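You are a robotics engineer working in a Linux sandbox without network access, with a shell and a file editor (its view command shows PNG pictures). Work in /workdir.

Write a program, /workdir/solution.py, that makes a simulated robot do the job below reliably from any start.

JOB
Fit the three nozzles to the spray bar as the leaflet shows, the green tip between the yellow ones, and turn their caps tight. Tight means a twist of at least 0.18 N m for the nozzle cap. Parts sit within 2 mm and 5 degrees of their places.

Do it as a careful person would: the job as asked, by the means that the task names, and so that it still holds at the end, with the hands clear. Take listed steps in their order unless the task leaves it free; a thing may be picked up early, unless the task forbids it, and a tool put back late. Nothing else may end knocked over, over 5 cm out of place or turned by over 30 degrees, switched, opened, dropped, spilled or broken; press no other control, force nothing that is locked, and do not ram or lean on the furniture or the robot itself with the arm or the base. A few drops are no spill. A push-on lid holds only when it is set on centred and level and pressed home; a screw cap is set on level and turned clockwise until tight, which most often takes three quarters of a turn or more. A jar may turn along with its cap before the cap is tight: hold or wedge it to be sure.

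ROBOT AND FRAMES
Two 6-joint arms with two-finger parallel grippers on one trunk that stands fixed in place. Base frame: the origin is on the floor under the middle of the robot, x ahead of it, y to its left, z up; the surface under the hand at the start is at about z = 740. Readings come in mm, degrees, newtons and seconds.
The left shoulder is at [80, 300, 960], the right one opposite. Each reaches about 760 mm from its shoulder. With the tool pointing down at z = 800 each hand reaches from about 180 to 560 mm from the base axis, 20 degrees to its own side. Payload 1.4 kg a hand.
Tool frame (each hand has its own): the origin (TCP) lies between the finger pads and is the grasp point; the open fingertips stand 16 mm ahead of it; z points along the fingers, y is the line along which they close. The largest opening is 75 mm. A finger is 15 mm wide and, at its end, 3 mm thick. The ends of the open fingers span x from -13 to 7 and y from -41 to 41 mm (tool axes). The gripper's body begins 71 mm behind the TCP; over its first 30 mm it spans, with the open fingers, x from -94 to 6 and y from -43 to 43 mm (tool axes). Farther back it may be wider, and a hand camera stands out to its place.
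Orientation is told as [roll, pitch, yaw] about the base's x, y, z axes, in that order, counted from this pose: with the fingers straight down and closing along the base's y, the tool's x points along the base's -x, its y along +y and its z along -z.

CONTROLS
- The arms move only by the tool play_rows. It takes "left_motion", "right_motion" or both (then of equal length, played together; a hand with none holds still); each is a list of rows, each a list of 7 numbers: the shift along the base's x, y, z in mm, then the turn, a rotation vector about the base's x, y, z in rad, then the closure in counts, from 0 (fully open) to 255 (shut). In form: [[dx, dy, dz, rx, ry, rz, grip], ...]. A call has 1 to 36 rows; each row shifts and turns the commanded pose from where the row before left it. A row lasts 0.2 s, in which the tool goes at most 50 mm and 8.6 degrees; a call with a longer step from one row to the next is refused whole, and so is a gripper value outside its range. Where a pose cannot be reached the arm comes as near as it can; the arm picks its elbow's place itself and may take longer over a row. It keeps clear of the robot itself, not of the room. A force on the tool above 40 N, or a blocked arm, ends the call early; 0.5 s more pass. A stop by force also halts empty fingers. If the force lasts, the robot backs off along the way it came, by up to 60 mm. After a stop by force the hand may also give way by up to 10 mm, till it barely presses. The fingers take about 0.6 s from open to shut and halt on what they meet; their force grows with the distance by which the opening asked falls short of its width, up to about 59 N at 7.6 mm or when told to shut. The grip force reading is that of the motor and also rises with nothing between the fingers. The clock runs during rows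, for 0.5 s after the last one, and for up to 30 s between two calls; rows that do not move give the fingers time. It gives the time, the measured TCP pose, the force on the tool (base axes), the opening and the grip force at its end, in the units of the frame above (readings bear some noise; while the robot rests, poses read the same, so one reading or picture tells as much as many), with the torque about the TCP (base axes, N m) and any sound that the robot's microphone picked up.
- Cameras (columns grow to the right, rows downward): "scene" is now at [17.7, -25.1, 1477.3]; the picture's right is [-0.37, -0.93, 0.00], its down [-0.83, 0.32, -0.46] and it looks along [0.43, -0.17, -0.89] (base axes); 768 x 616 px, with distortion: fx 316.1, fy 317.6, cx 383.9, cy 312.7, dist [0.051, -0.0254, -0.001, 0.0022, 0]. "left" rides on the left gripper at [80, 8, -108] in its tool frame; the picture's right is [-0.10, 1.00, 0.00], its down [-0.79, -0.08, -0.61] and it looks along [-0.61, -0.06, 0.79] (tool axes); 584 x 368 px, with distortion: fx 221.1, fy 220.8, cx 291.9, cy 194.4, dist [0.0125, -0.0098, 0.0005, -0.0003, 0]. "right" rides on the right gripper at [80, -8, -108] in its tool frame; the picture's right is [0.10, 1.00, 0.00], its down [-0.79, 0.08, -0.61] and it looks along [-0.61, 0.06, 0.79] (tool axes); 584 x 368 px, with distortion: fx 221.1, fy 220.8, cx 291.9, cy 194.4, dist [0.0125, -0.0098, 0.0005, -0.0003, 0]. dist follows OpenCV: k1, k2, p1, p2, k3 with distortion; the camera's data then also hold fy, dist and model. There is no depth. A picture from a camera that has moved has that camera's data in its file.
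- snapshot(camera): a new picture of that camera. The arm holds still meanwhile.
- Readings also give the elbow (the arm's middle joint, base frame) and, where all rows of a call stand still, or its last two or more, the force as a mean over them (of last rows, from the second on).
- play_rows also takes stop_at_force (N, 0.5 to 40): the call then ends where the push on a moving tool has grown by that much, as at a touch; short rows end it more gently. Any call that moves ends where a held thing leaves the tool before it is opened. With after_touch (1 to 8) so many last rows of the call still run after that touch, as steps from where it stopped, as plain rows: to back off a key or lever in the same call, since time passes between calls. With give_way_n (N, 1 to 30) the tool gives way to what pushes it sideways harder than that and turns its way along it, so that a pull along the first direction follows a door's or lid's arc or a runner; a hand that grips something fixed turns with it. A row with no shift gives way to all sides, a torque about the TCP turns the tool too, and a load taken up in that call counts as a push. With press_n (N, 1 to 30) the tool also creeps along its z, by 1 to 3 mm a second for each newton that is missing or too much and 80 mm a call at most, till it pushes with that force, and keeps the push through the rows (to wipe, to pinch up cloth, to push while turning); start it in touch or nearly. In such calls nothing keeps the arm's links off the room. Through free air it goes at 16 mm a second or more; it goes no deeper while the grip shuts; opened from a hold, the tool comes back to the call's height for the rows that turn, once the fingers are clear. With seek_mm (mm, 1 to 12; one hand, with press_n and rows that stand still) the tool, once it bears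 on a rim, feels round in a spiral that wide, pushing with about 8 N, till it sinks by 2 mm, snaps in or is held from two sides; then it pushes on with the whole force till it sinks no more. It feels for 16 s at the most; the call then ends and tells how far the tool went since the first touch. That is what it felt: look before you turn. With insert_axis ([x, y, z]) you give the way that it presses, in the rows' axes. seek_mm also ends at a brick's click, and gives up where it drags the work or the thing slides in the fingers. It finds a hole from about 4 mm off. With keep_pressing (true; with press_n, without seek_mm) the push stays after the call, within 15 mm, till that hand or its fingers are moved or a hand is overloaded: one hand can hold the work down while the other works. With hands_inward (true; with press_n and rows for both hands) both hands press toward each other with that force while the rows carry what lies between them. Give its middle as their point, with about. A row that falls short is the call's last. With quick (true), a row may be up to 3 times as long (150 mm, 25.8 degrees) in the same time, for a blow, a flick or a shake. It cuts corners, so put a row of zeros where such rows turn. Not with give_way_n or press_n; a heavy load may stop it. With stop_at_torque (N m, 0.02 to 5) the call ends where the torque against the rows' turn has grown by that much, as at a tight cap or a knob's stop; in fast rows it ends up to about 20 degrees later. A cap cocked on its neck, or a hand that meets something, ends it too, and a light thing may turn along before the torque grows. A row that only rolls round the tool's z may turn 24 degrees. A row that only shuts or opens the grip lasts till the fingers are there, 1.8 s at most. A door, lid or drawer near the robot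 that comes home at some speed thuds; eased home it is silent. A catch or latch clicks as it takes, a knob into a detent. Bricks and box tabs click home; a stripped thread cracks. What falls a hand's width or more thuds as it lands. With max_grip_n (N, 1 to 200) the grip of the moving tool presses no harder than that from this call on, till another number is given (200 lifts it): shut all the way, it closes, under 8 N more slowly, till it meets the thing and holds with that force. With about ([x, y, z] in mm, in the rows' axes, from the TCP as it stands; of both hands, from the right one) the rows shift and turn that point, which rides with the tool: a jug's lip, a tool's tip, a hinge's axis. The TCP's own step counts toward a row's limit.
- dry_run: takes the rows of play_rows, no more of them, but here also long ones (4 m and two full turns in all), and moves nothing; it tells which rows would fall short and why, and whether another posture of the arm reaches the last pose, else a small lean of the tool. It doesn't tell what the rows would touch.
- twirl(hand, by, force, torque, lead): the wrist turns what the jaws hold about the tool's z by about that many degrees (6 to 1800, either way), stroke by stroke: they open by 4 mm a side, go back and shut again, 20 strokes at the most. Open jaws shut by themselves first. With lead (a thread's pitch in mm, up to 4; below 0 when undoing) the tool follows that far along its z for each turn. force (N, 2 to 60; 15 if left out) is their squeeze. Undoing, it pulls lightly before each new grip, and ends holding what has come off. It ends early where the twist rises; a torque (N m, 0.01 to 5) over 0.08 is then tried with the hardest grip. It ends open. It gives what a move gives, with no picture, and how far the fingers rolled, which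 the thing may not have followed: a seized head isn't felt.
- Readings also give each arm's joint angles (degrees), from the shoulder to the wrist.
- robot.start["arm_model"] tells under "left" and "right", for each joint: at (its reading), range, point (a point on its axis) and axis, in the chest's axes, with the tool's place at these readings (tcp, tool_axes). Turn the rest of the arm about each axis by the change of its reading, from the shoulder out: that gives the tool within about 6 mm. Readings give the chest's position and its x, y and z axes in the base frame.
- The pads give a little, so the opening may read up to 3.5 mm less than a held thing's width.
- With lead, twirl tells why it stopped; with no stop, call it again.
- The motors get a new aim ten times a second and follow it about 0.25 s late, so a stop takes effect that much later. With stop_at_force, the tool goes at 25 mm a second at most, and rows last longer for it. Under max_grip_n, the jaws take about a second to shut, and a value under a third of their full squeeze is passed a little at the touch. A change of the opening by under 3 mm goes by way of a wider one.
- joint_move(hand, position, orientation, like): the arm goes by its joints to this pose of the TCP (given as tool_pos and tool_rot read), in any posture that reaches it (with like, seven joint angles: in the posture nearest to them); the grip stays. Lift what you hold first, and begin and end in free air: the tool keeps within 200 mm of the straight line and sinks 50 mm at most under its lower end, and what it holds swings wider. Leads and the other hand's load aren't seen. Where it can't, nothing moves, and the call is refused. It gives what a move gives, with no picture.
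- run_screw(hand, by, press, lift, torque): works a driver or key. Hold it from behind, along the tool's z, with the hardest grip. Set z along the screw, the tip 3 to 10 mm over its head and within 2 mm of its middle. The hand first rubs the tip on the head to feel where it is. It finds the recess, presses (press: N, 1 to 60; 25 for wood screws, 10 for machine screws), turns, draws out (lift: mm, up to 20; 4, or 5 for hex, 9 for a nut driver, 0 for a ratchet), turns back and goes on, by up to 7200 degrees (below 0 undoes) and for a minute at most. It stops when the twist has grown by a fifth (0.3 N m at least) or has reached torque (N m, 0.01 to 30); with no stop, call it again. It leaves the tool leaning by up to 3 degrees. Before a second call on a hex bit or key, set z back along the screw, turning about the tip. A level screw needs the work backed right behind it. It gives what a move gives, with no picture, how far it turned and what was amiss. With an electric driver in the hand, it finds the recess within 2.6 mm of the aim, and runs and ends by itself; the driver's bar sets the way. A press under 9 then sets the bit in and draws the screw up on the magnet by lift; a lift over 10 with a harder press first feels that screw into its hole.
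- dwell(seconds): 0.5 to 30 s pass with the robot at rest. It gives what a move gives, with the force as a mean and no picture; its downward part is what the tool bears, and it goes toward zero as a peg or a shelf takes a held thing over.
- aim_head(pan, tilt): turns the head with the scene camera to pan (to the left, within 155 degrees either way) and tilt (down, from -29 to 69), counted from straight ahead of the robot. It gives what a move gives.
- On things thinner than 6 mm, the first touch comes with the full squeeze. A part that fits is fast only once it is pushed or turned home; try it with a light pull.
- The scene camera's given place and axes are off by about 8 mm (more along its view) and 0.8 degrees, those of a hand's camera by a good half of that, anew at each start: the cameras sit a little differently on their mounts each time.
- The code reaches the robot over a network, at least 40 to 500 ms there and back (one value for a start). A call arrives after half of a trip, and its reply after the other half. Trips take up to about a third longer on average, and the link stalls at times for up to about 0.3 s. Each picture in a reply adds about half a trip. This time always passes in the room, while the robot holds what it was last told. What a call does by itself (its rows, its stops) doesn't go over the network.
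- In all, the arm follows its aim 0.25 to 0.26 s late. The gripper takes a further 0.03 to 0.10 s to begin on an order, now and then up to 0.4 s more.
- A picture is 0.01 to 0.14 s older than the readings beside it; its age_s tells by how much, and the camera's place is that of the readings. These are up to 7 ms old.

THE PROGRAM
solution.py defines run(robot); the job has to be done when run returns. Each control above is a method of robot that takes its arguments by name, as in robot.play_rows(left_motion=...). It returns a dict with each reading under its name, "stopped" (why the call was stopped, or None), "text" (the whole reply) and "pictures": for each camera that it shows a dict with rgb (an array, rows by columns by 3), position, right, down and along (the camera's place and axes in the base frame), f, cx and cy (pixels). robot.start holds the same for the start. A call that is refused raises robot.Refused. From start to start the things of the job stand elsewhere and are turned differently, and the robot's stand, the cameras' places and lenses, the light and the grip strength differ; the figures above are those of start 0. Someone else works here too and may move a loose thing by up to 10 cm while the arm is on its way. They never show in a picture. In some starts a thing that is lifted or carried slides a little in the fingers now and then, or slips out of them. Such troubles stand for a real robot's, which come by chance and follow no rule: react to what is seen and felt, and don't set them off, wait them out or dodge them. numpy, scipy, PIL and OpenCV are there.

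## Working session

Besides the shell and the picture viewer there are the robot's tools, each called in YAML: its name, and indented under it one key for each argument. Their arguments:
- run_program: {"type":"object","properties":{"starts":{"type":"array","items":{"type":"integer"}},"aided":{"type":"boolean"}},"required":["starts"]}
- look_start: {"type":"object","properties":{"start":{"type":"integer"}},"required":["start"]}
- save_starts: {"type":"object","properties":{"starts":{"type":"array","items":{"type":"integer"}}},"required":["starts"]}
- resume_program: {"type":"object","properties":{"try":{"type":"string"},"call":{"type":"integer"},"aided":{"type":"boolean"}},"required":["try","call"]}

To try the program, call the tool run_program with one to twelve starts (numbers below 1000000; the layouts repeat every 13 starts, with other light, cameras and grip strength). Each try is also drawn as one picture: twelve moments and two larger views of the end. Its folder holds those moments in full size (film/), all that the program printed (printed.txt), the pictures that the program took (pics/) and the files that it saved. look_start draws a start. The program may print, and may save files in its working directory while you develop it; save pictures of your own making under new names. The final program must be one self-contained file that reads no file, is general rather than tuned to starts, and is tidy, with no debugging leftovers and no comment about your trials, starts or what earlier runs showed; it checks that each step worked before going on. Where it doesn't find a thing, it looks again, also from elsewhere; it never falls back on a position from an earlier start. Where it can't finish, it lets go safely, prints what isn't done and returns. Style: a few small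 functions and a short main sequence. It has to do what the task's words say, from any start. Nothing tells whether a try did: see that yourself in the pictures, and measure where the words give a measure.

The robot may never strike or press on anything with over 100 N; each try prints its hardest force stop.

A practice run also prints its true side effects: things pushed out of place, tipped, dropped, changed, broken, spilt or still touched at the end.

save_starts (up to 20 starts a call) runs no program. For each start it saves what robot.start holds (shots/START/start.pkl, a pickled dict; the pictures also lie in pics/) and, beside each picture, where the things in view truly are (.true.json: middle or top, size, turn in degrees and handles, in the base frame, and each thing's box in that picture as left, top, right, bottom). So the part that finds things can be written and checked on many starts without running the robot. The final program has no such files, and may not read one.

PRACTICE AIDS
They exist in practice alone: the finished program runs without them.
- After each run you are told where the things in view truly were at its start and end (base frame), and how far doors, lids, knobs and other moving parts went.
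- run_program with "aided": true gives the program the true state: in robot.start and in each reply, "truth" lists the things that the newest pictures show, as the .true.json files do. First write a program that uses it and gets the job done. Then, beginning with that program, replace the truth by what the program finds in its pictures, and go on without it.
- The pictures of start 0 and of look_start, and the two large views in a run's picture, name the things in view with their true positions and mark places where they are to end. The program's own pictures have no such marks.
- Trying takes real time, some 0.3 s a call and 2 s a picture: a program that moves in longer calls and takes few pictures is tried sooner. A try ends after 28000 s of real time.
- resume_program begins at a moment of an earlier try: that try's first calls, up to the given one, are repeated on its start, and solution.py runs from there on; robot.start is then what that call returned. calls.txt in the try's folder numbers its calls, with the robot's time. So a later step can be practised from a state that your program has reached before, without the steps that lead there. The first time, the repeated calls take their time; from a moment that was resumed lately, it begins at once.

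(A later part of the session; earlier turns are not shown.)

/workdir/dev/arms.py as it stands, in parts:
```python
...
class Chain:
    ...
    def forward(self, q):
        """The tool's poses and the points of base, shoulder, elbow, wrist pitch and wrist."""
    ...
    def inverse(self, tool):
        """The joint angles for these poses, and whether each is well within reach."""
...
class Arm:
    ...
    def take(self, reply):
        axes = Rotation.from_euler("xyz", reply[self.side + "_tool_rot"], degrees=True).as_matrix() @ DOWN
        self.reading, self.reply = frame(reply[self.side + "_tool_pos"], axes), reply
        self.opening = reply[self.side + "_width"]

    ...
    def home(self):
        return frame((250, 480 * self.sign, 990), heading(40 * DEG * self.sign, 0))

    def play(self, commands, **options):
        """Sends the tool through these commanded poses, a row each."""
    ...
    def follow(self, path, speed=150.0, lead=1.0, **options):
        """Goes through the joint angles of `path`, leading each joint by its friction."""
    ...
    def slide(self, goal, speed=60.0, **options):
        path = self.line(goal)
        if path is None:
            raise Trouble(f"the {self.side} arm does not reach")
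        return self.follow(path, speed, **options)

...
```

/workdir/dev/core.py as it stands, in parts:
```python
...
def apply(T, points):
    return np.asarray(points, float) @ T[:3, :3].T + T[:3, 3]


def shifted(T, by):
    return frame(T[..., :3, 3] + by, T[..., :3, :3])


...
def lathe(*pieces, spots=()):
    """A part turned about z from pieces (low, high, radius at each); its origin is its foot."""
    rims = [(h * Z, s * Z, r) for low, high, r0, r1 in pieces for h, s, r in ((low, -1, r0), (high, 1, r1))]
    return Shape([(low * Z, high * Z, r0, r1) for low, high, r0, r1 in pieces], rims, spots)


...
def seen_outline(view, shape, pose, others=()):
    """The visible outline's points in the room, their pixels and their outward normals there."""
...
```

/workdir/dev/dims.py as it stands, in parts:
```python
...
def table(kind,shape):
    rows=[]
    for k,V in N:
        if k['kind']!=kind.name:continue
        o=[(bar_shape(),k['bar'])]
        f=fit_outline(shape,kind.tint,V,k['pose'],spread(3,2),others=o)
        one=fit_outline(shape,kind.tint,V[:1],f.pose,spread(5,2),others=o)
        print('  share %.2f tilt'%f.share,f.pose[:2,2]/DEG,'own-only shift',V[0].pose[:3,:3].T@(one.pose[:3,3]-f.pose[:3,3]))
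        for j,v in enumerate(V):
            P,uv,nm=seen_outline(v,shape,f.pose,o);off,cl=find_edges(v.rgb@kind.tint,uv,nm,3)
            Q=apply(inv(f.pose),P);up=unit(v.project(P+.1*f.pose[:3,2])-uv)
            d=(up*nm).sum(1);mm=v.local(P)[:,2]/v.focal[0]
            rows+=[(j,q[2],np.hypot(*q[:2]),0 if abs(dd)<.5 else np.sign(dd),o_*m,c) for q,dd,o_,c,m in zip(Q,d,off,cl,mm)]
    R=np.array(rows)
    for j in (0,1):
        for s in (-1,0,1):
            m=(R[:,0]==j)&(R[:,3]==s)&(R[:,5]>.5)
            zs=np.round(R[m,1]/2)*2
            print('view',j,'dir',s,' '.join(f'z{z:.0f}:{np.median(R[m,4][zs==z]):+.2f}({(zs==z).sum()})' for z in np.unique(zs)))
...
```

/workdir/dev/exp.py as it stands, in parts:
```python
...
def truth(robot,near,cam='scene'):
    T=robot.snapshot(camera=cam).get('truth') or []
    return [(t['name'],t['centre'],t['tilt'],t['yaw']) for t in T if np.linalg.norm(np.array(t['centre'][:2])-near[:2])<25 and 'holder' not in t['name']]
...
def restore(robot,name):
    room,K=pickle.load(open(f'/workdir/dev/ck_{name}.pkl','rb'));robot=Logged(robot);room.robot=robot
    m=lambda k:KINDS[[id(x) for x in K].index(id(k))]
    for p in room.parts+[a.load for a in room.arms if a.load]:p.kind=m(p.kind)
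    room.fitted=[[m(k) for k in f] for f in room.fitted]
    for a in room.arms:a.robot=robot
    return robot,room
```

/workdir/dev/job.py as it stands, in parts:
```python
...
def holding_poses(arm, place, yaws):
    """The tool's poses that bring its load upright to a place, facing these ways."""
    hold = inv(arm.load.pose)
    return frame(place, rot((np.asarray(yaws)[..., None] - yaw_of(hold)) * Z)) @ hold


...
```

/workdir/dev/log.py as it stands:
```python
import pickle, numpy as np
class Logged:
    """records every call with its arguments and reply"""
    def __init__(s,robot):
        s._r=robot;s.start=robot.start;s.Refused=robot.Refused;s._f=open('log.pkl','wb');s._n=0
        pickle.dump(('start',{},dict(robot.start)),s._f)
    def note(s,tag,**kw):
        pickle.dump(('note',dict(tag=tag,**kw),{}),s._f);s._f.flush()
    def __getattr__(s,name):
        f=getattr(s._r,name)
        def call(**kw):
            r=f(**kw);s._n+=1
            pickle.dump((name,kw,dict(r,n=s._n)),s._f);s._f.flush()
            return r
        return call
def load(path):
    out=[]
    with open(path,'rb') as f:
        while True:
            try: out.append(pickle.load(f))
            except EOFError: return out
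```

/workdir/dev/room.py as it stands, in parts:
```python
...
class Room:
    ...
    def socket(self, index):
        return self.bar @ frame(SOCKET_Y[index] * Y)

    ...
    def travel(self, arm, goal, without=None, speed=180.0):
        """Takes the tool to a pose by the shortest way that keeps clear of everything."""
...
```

```bash
cd /workdir/dev; python3 - <<'E'
s=open('dims.py').read()
s=s.replace("P,uv,nm=seen_outline(v,shape,f.pose,o);off","P,uv,nm=seen_outline(v,shape,f.pose,o)\n            if not len(P):continue\n            off")
s=s.replace("print('  share %.2f tilt'%f.share,f.pose[:2,2]/DEG,'own-only shift',V[0].pose[:3,:3].T@(one.pose[:3,3]-f.pose[:3,3]))","S.append(np.r_[f.share,f.pose[:2,2]/DEG,V[0].pose[:3,:3].T@(one.pose[:3,3]-f.pose[:3,3])])")
s=s.replace("    rows=[]\n","    rows=[];S=[]\n").replace("    R=np.array(rows)\n","    R=np.array(rows);print(' share,tilt,own shift',np.median(S,0),np.std(S,0))\n")
open('dims.py','w').write(s)
E
python3 dims.py; python3 -c "
import json
for t in json.load(open('../shots/0/pics/000_scene.true.json'))['things']:print(t['name'],t['size'],t['foot_top_z'])" 2>&1 | sort -u
```

```text
blue strainer
 share,tilt,own shift [ 0.74 -0.06  0.24  0.   -0.38  2.35] [0.04 1.96 0.91 0.03 0.19 1.33]
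view 0 dir -1 z0:-0.39(114) z26:+0.09(1)
view 0 dir 0 z0:-0.25(46) z2:-0.10(22) z4:-0.00(44) z6:-0.08(22) z8:-0.18(44) z10:-0.22(22) z12:-0.23(42) z14:-0.21(18) z16:-0.20(3) z18:-0.24(2) z20:-0.32(5) z22:-0.39(3) z26:+0.01(24)
view 0 dir 1 z26:-0.34(200)
view 1 dir -1 z0:-0.31(124)
view 1 dir 0 z0:-0.70(27) z2:-0.37(22) z4:-0.03(39) z6:-0.07(16) z8:-0.33(31) z10:-0.49(13) z12:-0.59(20) z14:-0.56(6) z16:-0.58(8) z18:-0.41(2)
view 1 dir 1 
yellow tip
 share,tilt,own shift [ 0.79 -0.43 -1.36 -0.07 -0.51  1.22] [0.08 0.81 1.25 0.06 1.3  2.82]
view 0 dir -1 z0:+0.04(166) z16:+1.73(3) z18:+1.67(2)
view 0 dir 0 z-0:-0.13(63) z2:+0.01(10) z4:+0.01(3) z8:-0.50(4) z10:-0.50(8) z12:-0.17(4) z14:-0.01(8) z16:-0.39(7)
view 0 dir 1 z4:-0.01(6) z16:-1.81(11) z18:-1.90(7)
view 1 dir -1 z-0:-0.08(198)
view 1 dir 0 z0:-0.39(46) z2:-0.08(24) z4:-0.07(36) z6:+0.57(12)
view 1 dir 1 z4:+0.10(66)
cap
 share,tilt,own shift [ 0.87 -0.45  0.6   0.69 -0.58  4.34] [0.07 0.95 0.65 0.54 0.12 0.63]
view 0 dir -1 z0:-0.06(136)
view 0 dir 0 z0:-0.31(32)
view 0 dir 1 z14:-0.10(105)
view 1 dir -1 z0:-0.68(74)
view 1 dir 0 z0:-0.52(16) z2:-0.18(8) z4:-0.12(16) z6:-0.11(8) z8:-0.11(16) z10:+0.01(8) z12:+0.00(14) z14:-0.27(7)
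view 1 dir 1 
blue strainer [17.0, 17.0, 27.0] [740.0, 767.0]
green nozzle tip [17.0, 17.0, 19.0] [748.0, 767.0]
nozzle cap [34.0, 34.0, 15.0] [740.0, 755.0]
nozzle parts holder [150.0, 120.0, 18.0] [740.0, 758.0]
yellow nozzle tip [17.0, 17.0, 19.0] [740.0, 759.0]
yellow nozzle tip [17.0, 17.0, 19.0] [748.0, 767.0]
```

```bash
cd /workdir/dev; cat > dims2.py <<'E'
from dims import *
print('strainer');table(STRAINER,lathe((0,20,6.0,6.0),(20,24.4,6.5,6.5),(24.4,26.0,8.4,8.4),spots=[(26*Z,Z,3.9,-1)]))
print('tip');table(YELLOW,lathe((0,4.2,8.35,8.35),(4.2,15.6,6.0,5.8),(15.6,17.6,5.8,4.3)))
print('cap');table(CAP,lathe((0,14.4,16.85,16.95)))
E
python3 dims2.py
```

```text
strainer
 share,tilt,own shift [ 0.77 -0.05 -0.17  0.02 -0.01  0.22] [0.05 1.81 0.85 0.02 0.12 0.9 ]
view 0 dir -1 z-0:-0.08(110) z20:+0.03(17) z24:+0.05(7) z26:+0.29(3)
view 0 dir 0 z0:-0.01(50) z2:+0.12(22) z4:+0.17(44) z6:+0.10(22) z8:+0.02(44) z10:-0.02(22) z12:-0.02(45) z14:-0.02(18) z16:-0.08(17) z18:-0.18(5) z20:-0.40(7) z26:+0.19(24)
view 0 dir 1 z26:-0.06(199)
view 1 dir -1 z0:+0.06(122)
view 1 dir 0 z-0:-0.31(31) z2:-0.27(22) z4:+0.14(37) z6:+0.03(16) z8:-0.19(28) z10:-0.27(11) z12:-0.50(17) z14:-0.40(6) z16:-0.27(8)
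view 1 dir 1 
tip
 share,tilt,own shift [ 0.81 -0.29 -1.05 -0.09 -0.63  1.41] [0.07 0.81 1.38 0.06 0.83 1.47]
view 0 dir -1 z0:+0.00(166) z16:+0.79(6)
view 0 dir 0 z0:-0.14(65) z2:+0.03(11) z4:+0.00(4) z6:-0.09(3) z8:-0.23(4) z10:-0.45(12) z12:-0.28(5) z14:-0.16(10) z16:-0.14(10) z18:-0.18(5)
view 0 dir 1 z4:+0.18(7) z16:-0.62(46) z18:-1.42(25)
view 1 dir -1 z0:-0.13(198)
view 1 dir 0 z0:-0.34(46) z2:-0.05(24) z4:+0.00(39) z6:+0.67(5)
view 1 dir 1 z4:+0.26(71)
cap
 share,tilt,own shift [ 0.89 -1.06  0.27  0.57 -0.45  3.54] [0.05 0.9  0.65 0.37 0.1  0.53]
view 0 dir -1 z0:-0.03(136)
view 0 dir 0 z0:-0.56(28)
view 0 dir 1 z14:-0.04(102)
view 1 dir -1 z0:-0.61(73)
view 1 dir 0 z0:-0.39(16) z2:-0.01(8) z4:-0.02(16) z6:-0.06(8) z8:-0.11(16) z10:-0.05(8) z12:-0.05(15) z14:-0.47(10)
view 1 dir 1 z14:-0.63(2)
```

```bash
cd /workdir/dev; cat > dims2.py <<'E'
from dims import *
print('tip');table(YELLOW,lathe((0,4.3,8.3,8.3),(4.3,15.2,5.85,5.65),(15.2,17.2,5.65,4.0)))
print('cap');table(CAP,lathe((0,1.2,16.0,16.6),(1.2,11.5,16.6,16.6),(11.5,14.4,16.9,16.9)))
print('cap');table(CAP,lathe((0,14.4,16.4,16.9)))
E
python3 dims2.py | grep -v "dir 1 $"
```

```text
tip
 share,tilt,own shift [ 0.84 -0.18 -1.03 -0.07 -0.41  1.27] [0.05 0.82 1.39 0.06 0.69 1.  ]
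view 0 dir -1 z0:+0.02(166) z16:+0.42(6)
view 0 dir 0 z0:-0.07(63) z2:+0.04(10) z4:+0.06(3) z8:-0.18(5) z10:-0.36(12) z12:-0.18(5) z14:-0.05(10) z16:-0.06(10) z18:+0.04(7)
view 0 dir 1 z4:+0.10(10) z16:-0.41(57) z18:-1.82(58)
view 1 dir -1 z0:-0.07(198)
view 1 dir 0 z0:-0.28(46) z2:+0.01(24) z4:+0.03(37) z6:+0.87(4)
view 1 dir 1 z4:+0.26(69)
cap
 share,tilt,own shift [ 0.83 -1.64 -0.09  0.04 -0.16  0.67] [0.02 0.91 0.69 0.02 0.08 0.36]
view 0 dir -1 z0:+0.03(142) z2:+0.69(136)
view 0 dir 0 z0:+0.03(50) z2:-0.23(21)
view 0 dir 1 z14:+0.11(103)
view 1 dir -1 z0:-0.60(75) z2:-0.15(37) z12:-0.23(8)
view 1 dir 0 z0:-0.33(24) z2:-0.08(25) z4:-0.08(16) z6:-0.08(8) z8:-0.22(8) z10:-0.15(16) z12:-0.34(24) z14:-0.81(14)
view 1 dir 1 z2:+0.73(7) z12:+0.41(3) z14:-0.94(5)
cap
 share,tilt,own shift [ 0.93 -1.54  0.2   0.07 -0.21  1.56] [0.03 0.94 0.69 0.1  0.09 0.51]
view 0 dir -1 z0:+0.00(136)
view 0 dir 0 z0:-0.20(35)
view 0 dir 1 z14:-0.00(102)
view 1 dir -1 z0:-0.58(74)
view 1 dir 0 z0:-0.14(16) z2:+0.22(8) z4:+0.16(16) z6:+0.01(8) z8:-0.14(16) z10:-0.11(8) z12:-0.17(15) z14:-0.66(12)
view 1 dir 1 z14:-0.80(3)
```

```bash
cd /workdir/dev; cat > ../solution.py <<'E'
import sys;sys.path.insert(0,'/workdir/dev')
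from exp import *
def run(robot):
    robot,room=restore(robot,'cap');L,R=room.arms
    L.slide(shifted(L.tool,40*Z));T0=L.tool;q0=L.q
    # staircase on every joint at once
    aim=L.chain.inverse(L.command)[0]
    base=L.q-L.offsets
    for k in list(range(0,9))+list(range(8,-9,-1))+list(range(-8,1)):
        c=base+k*np.array([.08,.2,.1,.15,.12,.1])*DEG
        L.play([L.chain.forward(c)[0]])
        log(k,(L.q-q0)/DEG)
    rng=np.random.default_rng(0)
    for t in range(10):
        goal=shifted(T0,np.r_[rng.uniform(-3,3,2),0]);qg=L.chain.inverse(goal)[0];out=[]
        L.slide(goal,30);out.append(gap(L.tool,goal)[:3])
        for i in range(4):
            aim=L.chain.inverse(L.command)[0]+L.offsets;e=qg-L.q
            same=(aim-L.q)*e>0
            new=np.where(np.abs(e)<.04*DEG,aim,np.where(same,aim+e,qg+.7*FRICTION*np.sign(e)))
            L.play([L.chain.forward(new-L.offsets)[0]]);out.append(gap(L.tool,goal)[:3])
        log(*out)
E
```

```text
(no output)
```

resume_program:
  try: "010_start23"
  call: 193

```text
start 23: the program ran to its end; ended at 311 s after 86 calls; force stops 0; side effects: sb cap is still touched; picture: runs/013_start23/film.png
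truly, at the start (base frame, mm): blue strainer middle [437.0, 244.0, 753.0], turned 50.0 degrees; yellow nozzle tip middle [493.0, 358.0, 757.0], turned -92.0 degrees; blue strainer middle [468.0, 72.0, 753.0], turned 12.0 degrees; green nozzle tip middle [519.0, 463.0, 747.0], turned -36.0 degrees; blue strainer middle [501.0, 130.0, 753.0], turned 17.0 degrees; yellow nozzle tip middle [375.0, 170.0, 749.0], turned 60.0 degrees; nozzle cap middle [417.0, -171.0, 748.0], turned 51.0 degrees; nozzle cap middle [465.0, -353.0, 748.0], turned 67.0 degrees; nozzle cap middle [637.0, -306.0, 748.0], turned 26.0 degrees; nozzle parts holder middle [525.0, 357.0, 749.0], turned -92.0 degrees
truly, at the end (base frame, mm): yellow nozzle tip middle [493.0, 358.0, 757.0], turned -92.0 degrees; blue strainer middle [468.0, 72.0, 753.0], turned 12.0 degrees; blue strainer middle [501.0, 130.0, 753.0], turned 17.0 degrees; yellow nozzle tip middle [540.0, 110.0, 829.0], turned 62.0 degrees; nozzle cap middle [535.0, 112.0, 872.0], turned 118.0 degrees; nozzle cap middle [465.0, -353.0, 748.0], turned 67.0 degrees; nozzle cap middle [637.0, -306.0, 748.0], turned 26.0 degrees; spray bar leaflet middle [717.0, -19.0, 873.0], turned -101.0 degrees; nozzle parts holder middle [525.0, 357.0, 749.0], turned -92.0 degrees
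```

```bash
cd /workdir; cat $(ls -d runs/* | tail -1)/dev.txt
```

```text
0 [ 0.05  0.04  0.13 -0.04 -0.   -0.  ]
1 [ 0.02  0.08  0.92 -0.11 -0.01  0.02]
2 [ 0.21  0.05  1.14 -0.18 -0.    0.06]
3 [ 0.12  0.05  1.26 -0.14  0.07  0.26]
4 [ 0.13  0.07  1.24 -0.09  0.03  0.16]
5 [0.2  0.03 1.41 0.05 0.33 0.4 ]
6 [0.24 0.07 1.39 0.1  0.4  0.41]
7 [0.28 0.14 1.32 0.32 0.44 0.36]
8 [0.29 0.38 1.43 0.53 0.55 0.36]
8 [0.3  0.37 1.45 0.51 0.55 0.37]
7 [0.21 0.52 1.28 0.64 0.57 0.43]
6 [0.29 0.51 1.38 0.87 0.5  0.31]
5 [0.24 0.53 1.2  1.   0.52 0.36]
4 [0.22 0.52 1.23 0.84 0.54 0.39]
3 [0.21 0.58 1.   0.89 0.53 0.33]
2 [0.17 0.42 1.29 0.28 0.5  0.38]
1 [0.15 0.49 1.13 0.38 0.49 0.35]
0 [0.09 0.42 1.23 0.22 0.36 0.17]
-1 [0.   0.24 1.04 0.18 0.23 0.15]
-2 [ 0.06 -0.32  0.99 -0.7   0.21  0.15]
-3 [ 0.05 -0.32  0.95 -0.67  0.2   0.14]
-4 [ 0.02 -0.47  0.97 -0.69 -0.07 -0.16]
-5 [-0.13 -0.53  0.94 -0.76 -0.2  -0.15]
-6 [-0.14 -0.64  0.52 -0.87 -0.2  -0.16]
-7 [-0.26 -0.94  0.49 -0.94 -0.3  -0.51]
-8 [-0.29 -1.04  0.39 -1.08 -0.36 -0.48]
-8 [-0.3  -1.03  0.35 -1.05 -0.37 -0.49]
-7 [-0.3  -1.09  0.41 -1.58 -0.36 -0.44]
-6 [-0.31 -1.1   0.44 -1.54 -0.44 -0.48]
-5 [-0.25 -1.06  0.36 -1.36 -0.44 -0.48]
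-4 [-0.31 -1.02  0.81 -1.37 -0.4  -0.56]
-3 [-0.16 -1.08  0.84 -1.23 -0.21 -0.31]
-2 [-0.24 -1.1   0.89 -1.27 -0.38 -0.38]
-1 [-0.1  -1.02  0.86 -1.01 -0.27 -0.3 ]
0 [-0.12 -0.97  0.99 -0.93 -0.32 -0.1 ]
[-4.58  2.43 -4.63] [-2.63  0.7  -2.44] [ 1.7  -1.58  3.06] [-2.22  0.99 -2.95] [-2.82  1.   -4.17]
[-3.28  1.48 -3.49] [-3.3   1.28 -3.21] [-0.41  1.14  0.37] [ 0.25 -0.58  1.09] [-2.75  2.68 -4.31]
[-4.14  2.49 -3.51] [-1.1   1.14 -1.5 ] [ 0.18  0.02 -0.25] [ 2.14 -1.42  2.21] [-4.4   2.99 -6.96]
[-0.51  0.24 -0.28] [-0.91  0.04 -0.79] [ 0.07  2.34 -0.1 ] [ 1.09 -0.09  3.24] [-2.38  1.27 -3.24]
[-2.03  1.95 -3.16] [-2.57  0.75 -3.18] [ 0.14  0.91 -0.7 ] [ 1.94 -1.53  0.59] [1.32 1.   1.24]
[-3.21  1.69 -2.26] [-1.53  0.85 -1.34] [ 0.52 -0.49 -0.69] [1.55 0.21 0.56] [ 1.5  -0.99  3.5 ]
[-0.16  2.06  0.61] [-1.09  1.06 -0.6 ] [-2.13  1.98 -2.98] [ 1.75 -1.39  1.3 ] [ 1.65 -1.29  1.1 ]
[-2.73  3.07 -4.47] [-5.06  2.09 -5.33] [0.33 1.72 1.31] [ 2.81 -2.04  4.11] [-1.11  0.42 -1.52]
[-1.26  0.03 -2.31] [-1.02  1.34 -3.23] [-1.67 -0.37 -2.03] [-0.26  0.52  0.31] [-0.72 -1.89  0.22]
[-1.68  1.11 -2.95] [-2.55  2.03 -5.28] [-1.3   0.7  -2.24] [0.18 0.38 0.6 ] [ 0.97 -0.34  1.32]
```

```bash
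cd /workdir/dev; cat > ../solution.py <<'E'
import sys;sys.path.insert(0,'/workdir/dev')
from exp import *
def run(robot):
    robot,room=restore(robot,'cap');L,R=room.arms
    S=room.socket(0)[:3,3];T0=L.tool
    def cap():return [t[1:] for t in truth(robot,S,'left') if 'cap' in t[0] or 'tip' in t[0]]
    log(cap())
    for mode in ('seek','plain'):
      for off in ((0,0),(3,0),(0,3),(-3,0),(0,-3)):
        L.slide(shifted(T0,np.r_[off,22]),40);L.slide(shifted(T0,np.r_[off,0]),40)
        log(mode,off,'at',gap(L.tool,T0)[:3],cap())
        if mode=='seek':L.play([L.command]*2,press_n=8,seek_mm=5,insert_axis=[0,0,-1]);L.command=L.reading
        else:L.slide(shifted(T0,np.r_[off,-14]),20)
        r=L.reply
        log('    ->',gap(L.tool,T0)[:3],r['left_contact_force'],r['time_s'],r['stopped'],[l for l in r['text'].split('\n') if not l.startswith(('left','right','time_s','chest','head'))],cap())
        L.slide(shifted(L.tool,22*Z),40)
E
```

```text
(no output)
```

resume_program:
  try: "010_start23"
  call: 193
  aided: true

```text
start 23: the program ran to its end; ended at 374 s after 61 calls; force stops 0; side effects: sb cap is still touched; picture: runs/014_start23/film.png
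truly, at the start (base frame, mm): blue strainer middle [437.0, 244.0, 753.0], turned 50.0 degrees; yellow nozzle tip middle [493.0, 358.0, 757.0], turned -92.0 degrees; blue strainer middle [468.0, 72.0, 753.0], turned 12.0 degrees; green nozzle tip middle [519.0, 463.0, 747.0], turned -36.0 degrees; blue strainer middle [501.0, 130.0, 753.0], turned 17.0 degrees; yellow nozzle tip middle [375.0, 170.0, 749.0], turned 60.0 degrees; nozzle cap middle [417.0, -171.0, 748.0], turned 51.0 degrees; nozzle cap middle [465.0, -353.0, 748.0], turned 67.0 degrees; nozzle cap middle [637.0, -306.0, 748.0], turned 26.0 degrees; nozzle parts holder middle [525.0, 357.0, 749.0], turned -92.0 degrees
truly, at the end (base frame, mm): yellow nozzle tip middle [493.0, 358.0, 757.0], turned -92.0 degrees; blue strainer middle [468.0, 72.0, 753.0], turned 12.0 degrees; blue strainer middle [501.0, 130.0, 753.0], turned 17.0 degrees; yellow nozzle tip middle [537.0, 111.0, 832.0], turned 51.0 degrees; nozzle cap middle [534.0, 112.0, 833.0], turned 117.0 degrees; nozzle cap middle [465.0, -353.0, 748.0], turned 67.0 degrees; nozzle cap middle [637.0, -306.0, 748.0], turned 26.0 degrees; spray bar leaflet middle [717.0, -19.0, 873.0], turned -101.0 degrees; nozzle parts holder middle [525.0, 357.0, 749.0], turned -92.0 degrees
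```

```bash
cd /workdir; cat $(ls -d runs/* | tail -1)/dev.txt
```

```text
[([540.0, 111.0, 835.0], 1, 118.0)]
seek (0, 0) at [-1.39  0.63  0.29] [([538.0, 111.0, 836.0], 1, 118.0)]
    -> [  1.95   1.89 -12.5 ] [-11.7, 2.7, 10.1] 260.0 None ['the left tool went since the first touch: [0.4, 0.2, -2.4]'] [([540.0, 110.0, 829.0], 0, 61.0), ([540.0, 110.0, 827.0], 0, 117.0)]
seek (3, 0) at [ 6.52  4.83 -5.85] [([543.0, 112.0, 831.0], 20, 65.0), ([545.0, 113.0, 833.0], 0, 119.0)]
    -> [ 6.27  6.13 -7.86] [-3.2, -2.2, 10.5] 281.3 None ['the left tool went since the first touch: [0.2, 0.4, -0.3]'] [([543.0, 112.0, 832.0], 23, 75.0), ([545.0, 113.0, 833.0], 5, 119.0)]
seek (0, 3) at [ 2.28  8.44 -5.47] [([541.0, 114.0, 833.0], 29, 52.0), ([541.0, 116.0, 834.0], 8, 119.0)]
    -> [ 1.27  9.85 -9.21] [-4.5, -0.9, 10.5] 303.1 None ['the left tool went since the first touch: [-0.2, 0.6, -1.5]'] [([541.0, 115.0, 833.0], 29, 52.0), ([542.0, 117.0, 832.0], 4, 119.0)]
seek (-3, 0) at [-0.08  7.05 -6.65] [([541.0, 115.0, 833.0], 31, 52.0), ([541.0, 116.0, 834.0], 8, 120.0)]
    -> [ 0.34  8.68 -8.36] [-1.0, -0.5, 10.4] 324.6 None ['the left tool went since the first touch: [-0.1, 0.0, -0.6]'] [([541.0, 115.0, 834.0], 28, 53.0), ([542.0, 116.0, 833.0], 4, 120.0)]
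seek (0, -3) at [-1.61  4.85 -5.94] [([540.0, 112.0, 831.0], 19, 52.0), ([540.0, 115.0, 834.0], 9, 119.0)]
    -> [-0.69  7.39 -8.52] [-0.5, -1.0, 10.0] 345.4 None ['the left tool went since the first touch: [0.0, 0.1, -1.1]'] [([540.0, 113.0, 831.0], 19, 53.0), ([541.0, 115.0, 833.0], 5, 119.0)]
plain (0, 0) at [-3.35  4.17 -5.74] [([539.0, 111.0, 830.0], 6, 54.0), ([539.0, 114.0, 835.0], 9, 119.0)]
    -> [-2.26  4.55 -7.45] [0.3, -0.6, 14.0] 350.7 None [] [([539.0, 114.0, 834.0], 6, 118.0)]
plain (3, 0) at [-5.03  4.5  -6.28] [([535.0, 112.0, 834.0], 7, 118.0)]
    -> [-3.99  3.77 -7.79] [-0.7, -1.4, 16.1] 356.2 None [] [([538.0, 111.0, 830.0], 11, 50.0), ([536.0, 112.0, 834.0], 4, 117.0)]
plain (0, 3) at [-6.13  4.73 -7.15] [([537.0, 111.0, 831.0], 17, 51.0), ([535.0, 112.0, 834.0], 3, 118.0)]
    -> [-5.48  4.21 -9.01] [-0.1, -2.0, 15.6] 361.6 None [] [([537.0, 111.0, 831.0], 19, 51.0), ([535.0, 112.0, 833.0], 1, 117.0)]
plain (-3, 0) at [-7.19  3.14 -8.39] [([537.0, 111.0, 831.0], 20, 51.0), ([534.0, 112.0, 833.0], 0, 118.0)]
    -> [-6.    3.32 -9.38] [-2.9, 1.0, 14.9] 366.9 None [] [([537.0, 111.0, 831.0], 20, 52.0), ([535.0, 112.0, 833.0], 1, 118.0)]
plain (0, -3) at [-6.25  3.   -8.81] [([537.0, 111.0, 831.0], 20, 50.0), ([534.0, 111.0, 833.0], 1, 118.0)]
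    -> [-5.92  1.38 -9.61] [-5.1, 1.6, 15.2] 372.3 None [] [([537.0, 110.0, 831.0], 21, 50.0), ([535.0, 111.0, 833.0], 2, 118.0)]
```

```bash
cd /workdir/dev; cat > ../solution.py <<'E'
import sys;sys.path.insert(0,'/workdir/dev')
from exp import *
def run(robot):
    robot,room=restore(robot,'cap');L,R=room.arms
    L.slide(shifted(L.tool,40*Z));P=apply(L.tool,L.load.pose[:3,3]);room.travel(R,R.home())
    def go(pts,yaws,speed):
        L.follow(L.chain.inverse(np.array([holding_poses(L,p,y*DEG) for p,y in zip(pts,yaws)]))[0],speed)
    for name,y0,y1,speed in (('A25',-22,-22,25),('A60',-22,-22,60),('A120',-22,-22,120),('H+',-30,-15,60),('H2',-10,10,60),('H3',10,-10,120),('A60y',10,10,60)):
        out=[]
        for k,dz in enumerate((0,0,0,0,-4,4,-8,8)):
            go([P+30*Z],[y0],80)
            f=np.linspace(0,1,4)[1:]*(30-dz)/30
            go([P+30*(1-a)*Z for a in f],y0+f*(y1-y0),speed)
            out.append(apply(L.tool,L.load.pose[:3,3])-P-dz*Z)
        out=np.array(out);log(name,'mean',out.mean(0),'sd same',out[:4].std(0),'sd all',out.std(0));log('     x',out[:,0],'y',out[:,1])
    for k in range(2):
        r=L.reply;log('before',L.reading[:3,3],L.command[:3,3])
        goal=shifted(L.command,10*Z)
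        L.take(robot.joint_move(hand='left',position=goal[:3,3].tolist(),orientation=Rotation.from_matrix(goal[:3,:3]@DOWN).as_euler('xyz',degrees=True).tolist(),like=r['left_joint angles']))
        L.command=goal;log('joint_move',gap(L.reading,goal),L.reply['time_s']-r['time_s'])
E
```

```text
(no output)
```

resume_program:
  try: "010_start23"
  call: 193

```text
start 23: the program ran to its end; ended at 425 s after 116 calls; force stops 0; side effects: sb cap is still touched; picture: runs/015_start23/film.png
truly, at the start (base frame, mm): blue strainer middle [437.0, 244.0, 753.0], turned 50.0 degrees; yellow nozzle tip middle [493.0, 358.0, 757.0], turned -92.0 degrees; blue strainer middle [468.0, 72.0, 753.0], turned 12.0 degrees; green nozzle tip middle [519.0, 463.0, 747.0], turned -36.0 degrees; blue strainer middle [501.0, 130.0, 753.0], turned 17.0 degrees; yellow nozzle tip middle [375.0, 170.0, 749.0], turned 60.0 degrees; nozzle cap middle [417.0, -171.0, 748.0], turned 51.0 degrees; nozzle cap middle [465.0, -353.0, 748.0], turned 67.0 degrees; nozzle cap middle [637.0, -306.0, 748.0], turned 26.0 degrees; nozzle parts holder middle [525.0, 357.0, 749.0], turned -92.0 degrees
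truly, at the end (base frame, mm): yellow nozzle tip middle [493.0, 358.0, 757.0], turned -92.0 degrees; blue strainer middle [468.0, 72.0, 753.0], turned 12.0 degrees; blue strainer middle [501.0, 130.0, 753.0], turned 17.0 degrees; yellow nozzle tip middle [540.0, 110.0, 829.0], turned 62.0 degrees; nozzle cap middle [532.0, 113.0, 888.0], turned 113.0 degrees; nozzle cap middle [465.0, -353.0, 748.0], turned 67.0 degrees; nozzle cap middle [637.0, -306.0, 748.0], turned 26.0 degrees; spray bar leaflet middle [717.0, -19.0, 873.0], turned -101.0 degrees; nozzle parts holder middle [525.0, 357.0, 749.0], turned -92.0 degrees
```

```bash
cd /workdir; cat $(ls -d runs/* | tail -1)/dev.txt
```

```text
A25 mean [-2.05  0.43  0.68] sd same [0.32 0.59 0.3 ] sd all [0.51 0.44 0.52]
     x [-1.86 -2.32 -2.73 -2.14 -1.63 -2.81 -1.51 -1.38] y [-0.01  0.27  1.3  -0.25  0.34  0.76  0.54  0.51]
A60 mean [-3.18  1.13 -0.33] sd same [0.4  0.34 1.7 ] sd all [0.35 0.48 1.45]
     x [-3.54 -2.64 -3.06 -3.64 -3.27 -3.26 -2.65 -3.41] y [1.12 1.51 0.71 1.53 1.23 1.22 0.08 1.61]
A120 mean [-3.42  1.08 -0.33] sd same [0.56 0.19 1.11] sd all [0.76 0.47 0.91]
     x [-2.99 -2.05 -3.24 -3.53 -3.97 -3.18 -4.87 -3.57] y [1.34 1.1  1.39 0.91 0.34 1.8  0.44 1.33]
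H+ mean [-2.36  0.28 -0.51] sd same [0.56 0.24 1.17] sd all [0.74 0.53 0.98]
     x [-3.39 -2.13 -2.41 -1.95 -2.03 -1.03 -3.46 -2.47] y [ 0.8   0.28  0.81  0.37  0.68 -0.42  0.41 -0.71]
H2 mean [-5.1   2.   -2.63] sd same [0.56 0.37 0.26] sd all [0.47 0.58 0.42]
     x [-6.07 -4.54 -5.52 -5.17 -5.17 -4.63 -4.85 -4.9 ] y [1.36 1.36 1.92 2.22 1.97 1.46 2.59 3.08]
H3 mean [-2.04  0.91  0.06] sd same [0.89 0.95 1.11] sd all [1.03 1.06 1.12]
     x [-3.88 -2.07 -2.97 -1.55 -2.6  -1.78 -0.4  -1.08] y [ 1.42  0.94  2.23 -0.39  0.75  1.74 -1.07  1.69]
A60y mean [-2.43  1.67  0.14] sd same [0.68 0.57 1.02] sd all [0.76 0.74 0.93]
     x [-1.7  -1.93 -3.13 -1.31 -3.69 -2.97 -2.03 -2.71] y [2.4  1.46 0.86 1.9  3.18 0.87 1.22 1.5 ]
before [531.5 113.7 887.3] [533.57 112.61 879.25]
joint_move [-1.47  0.99  2.25 -0.   -0.   -0.  ] 0.8
before [532.1 113.6 891.5] [533.57 112.61 889.25]
joint_move [-0.57  1.09 -1.25 -0.   -0.   -0.  ] 0.9
```

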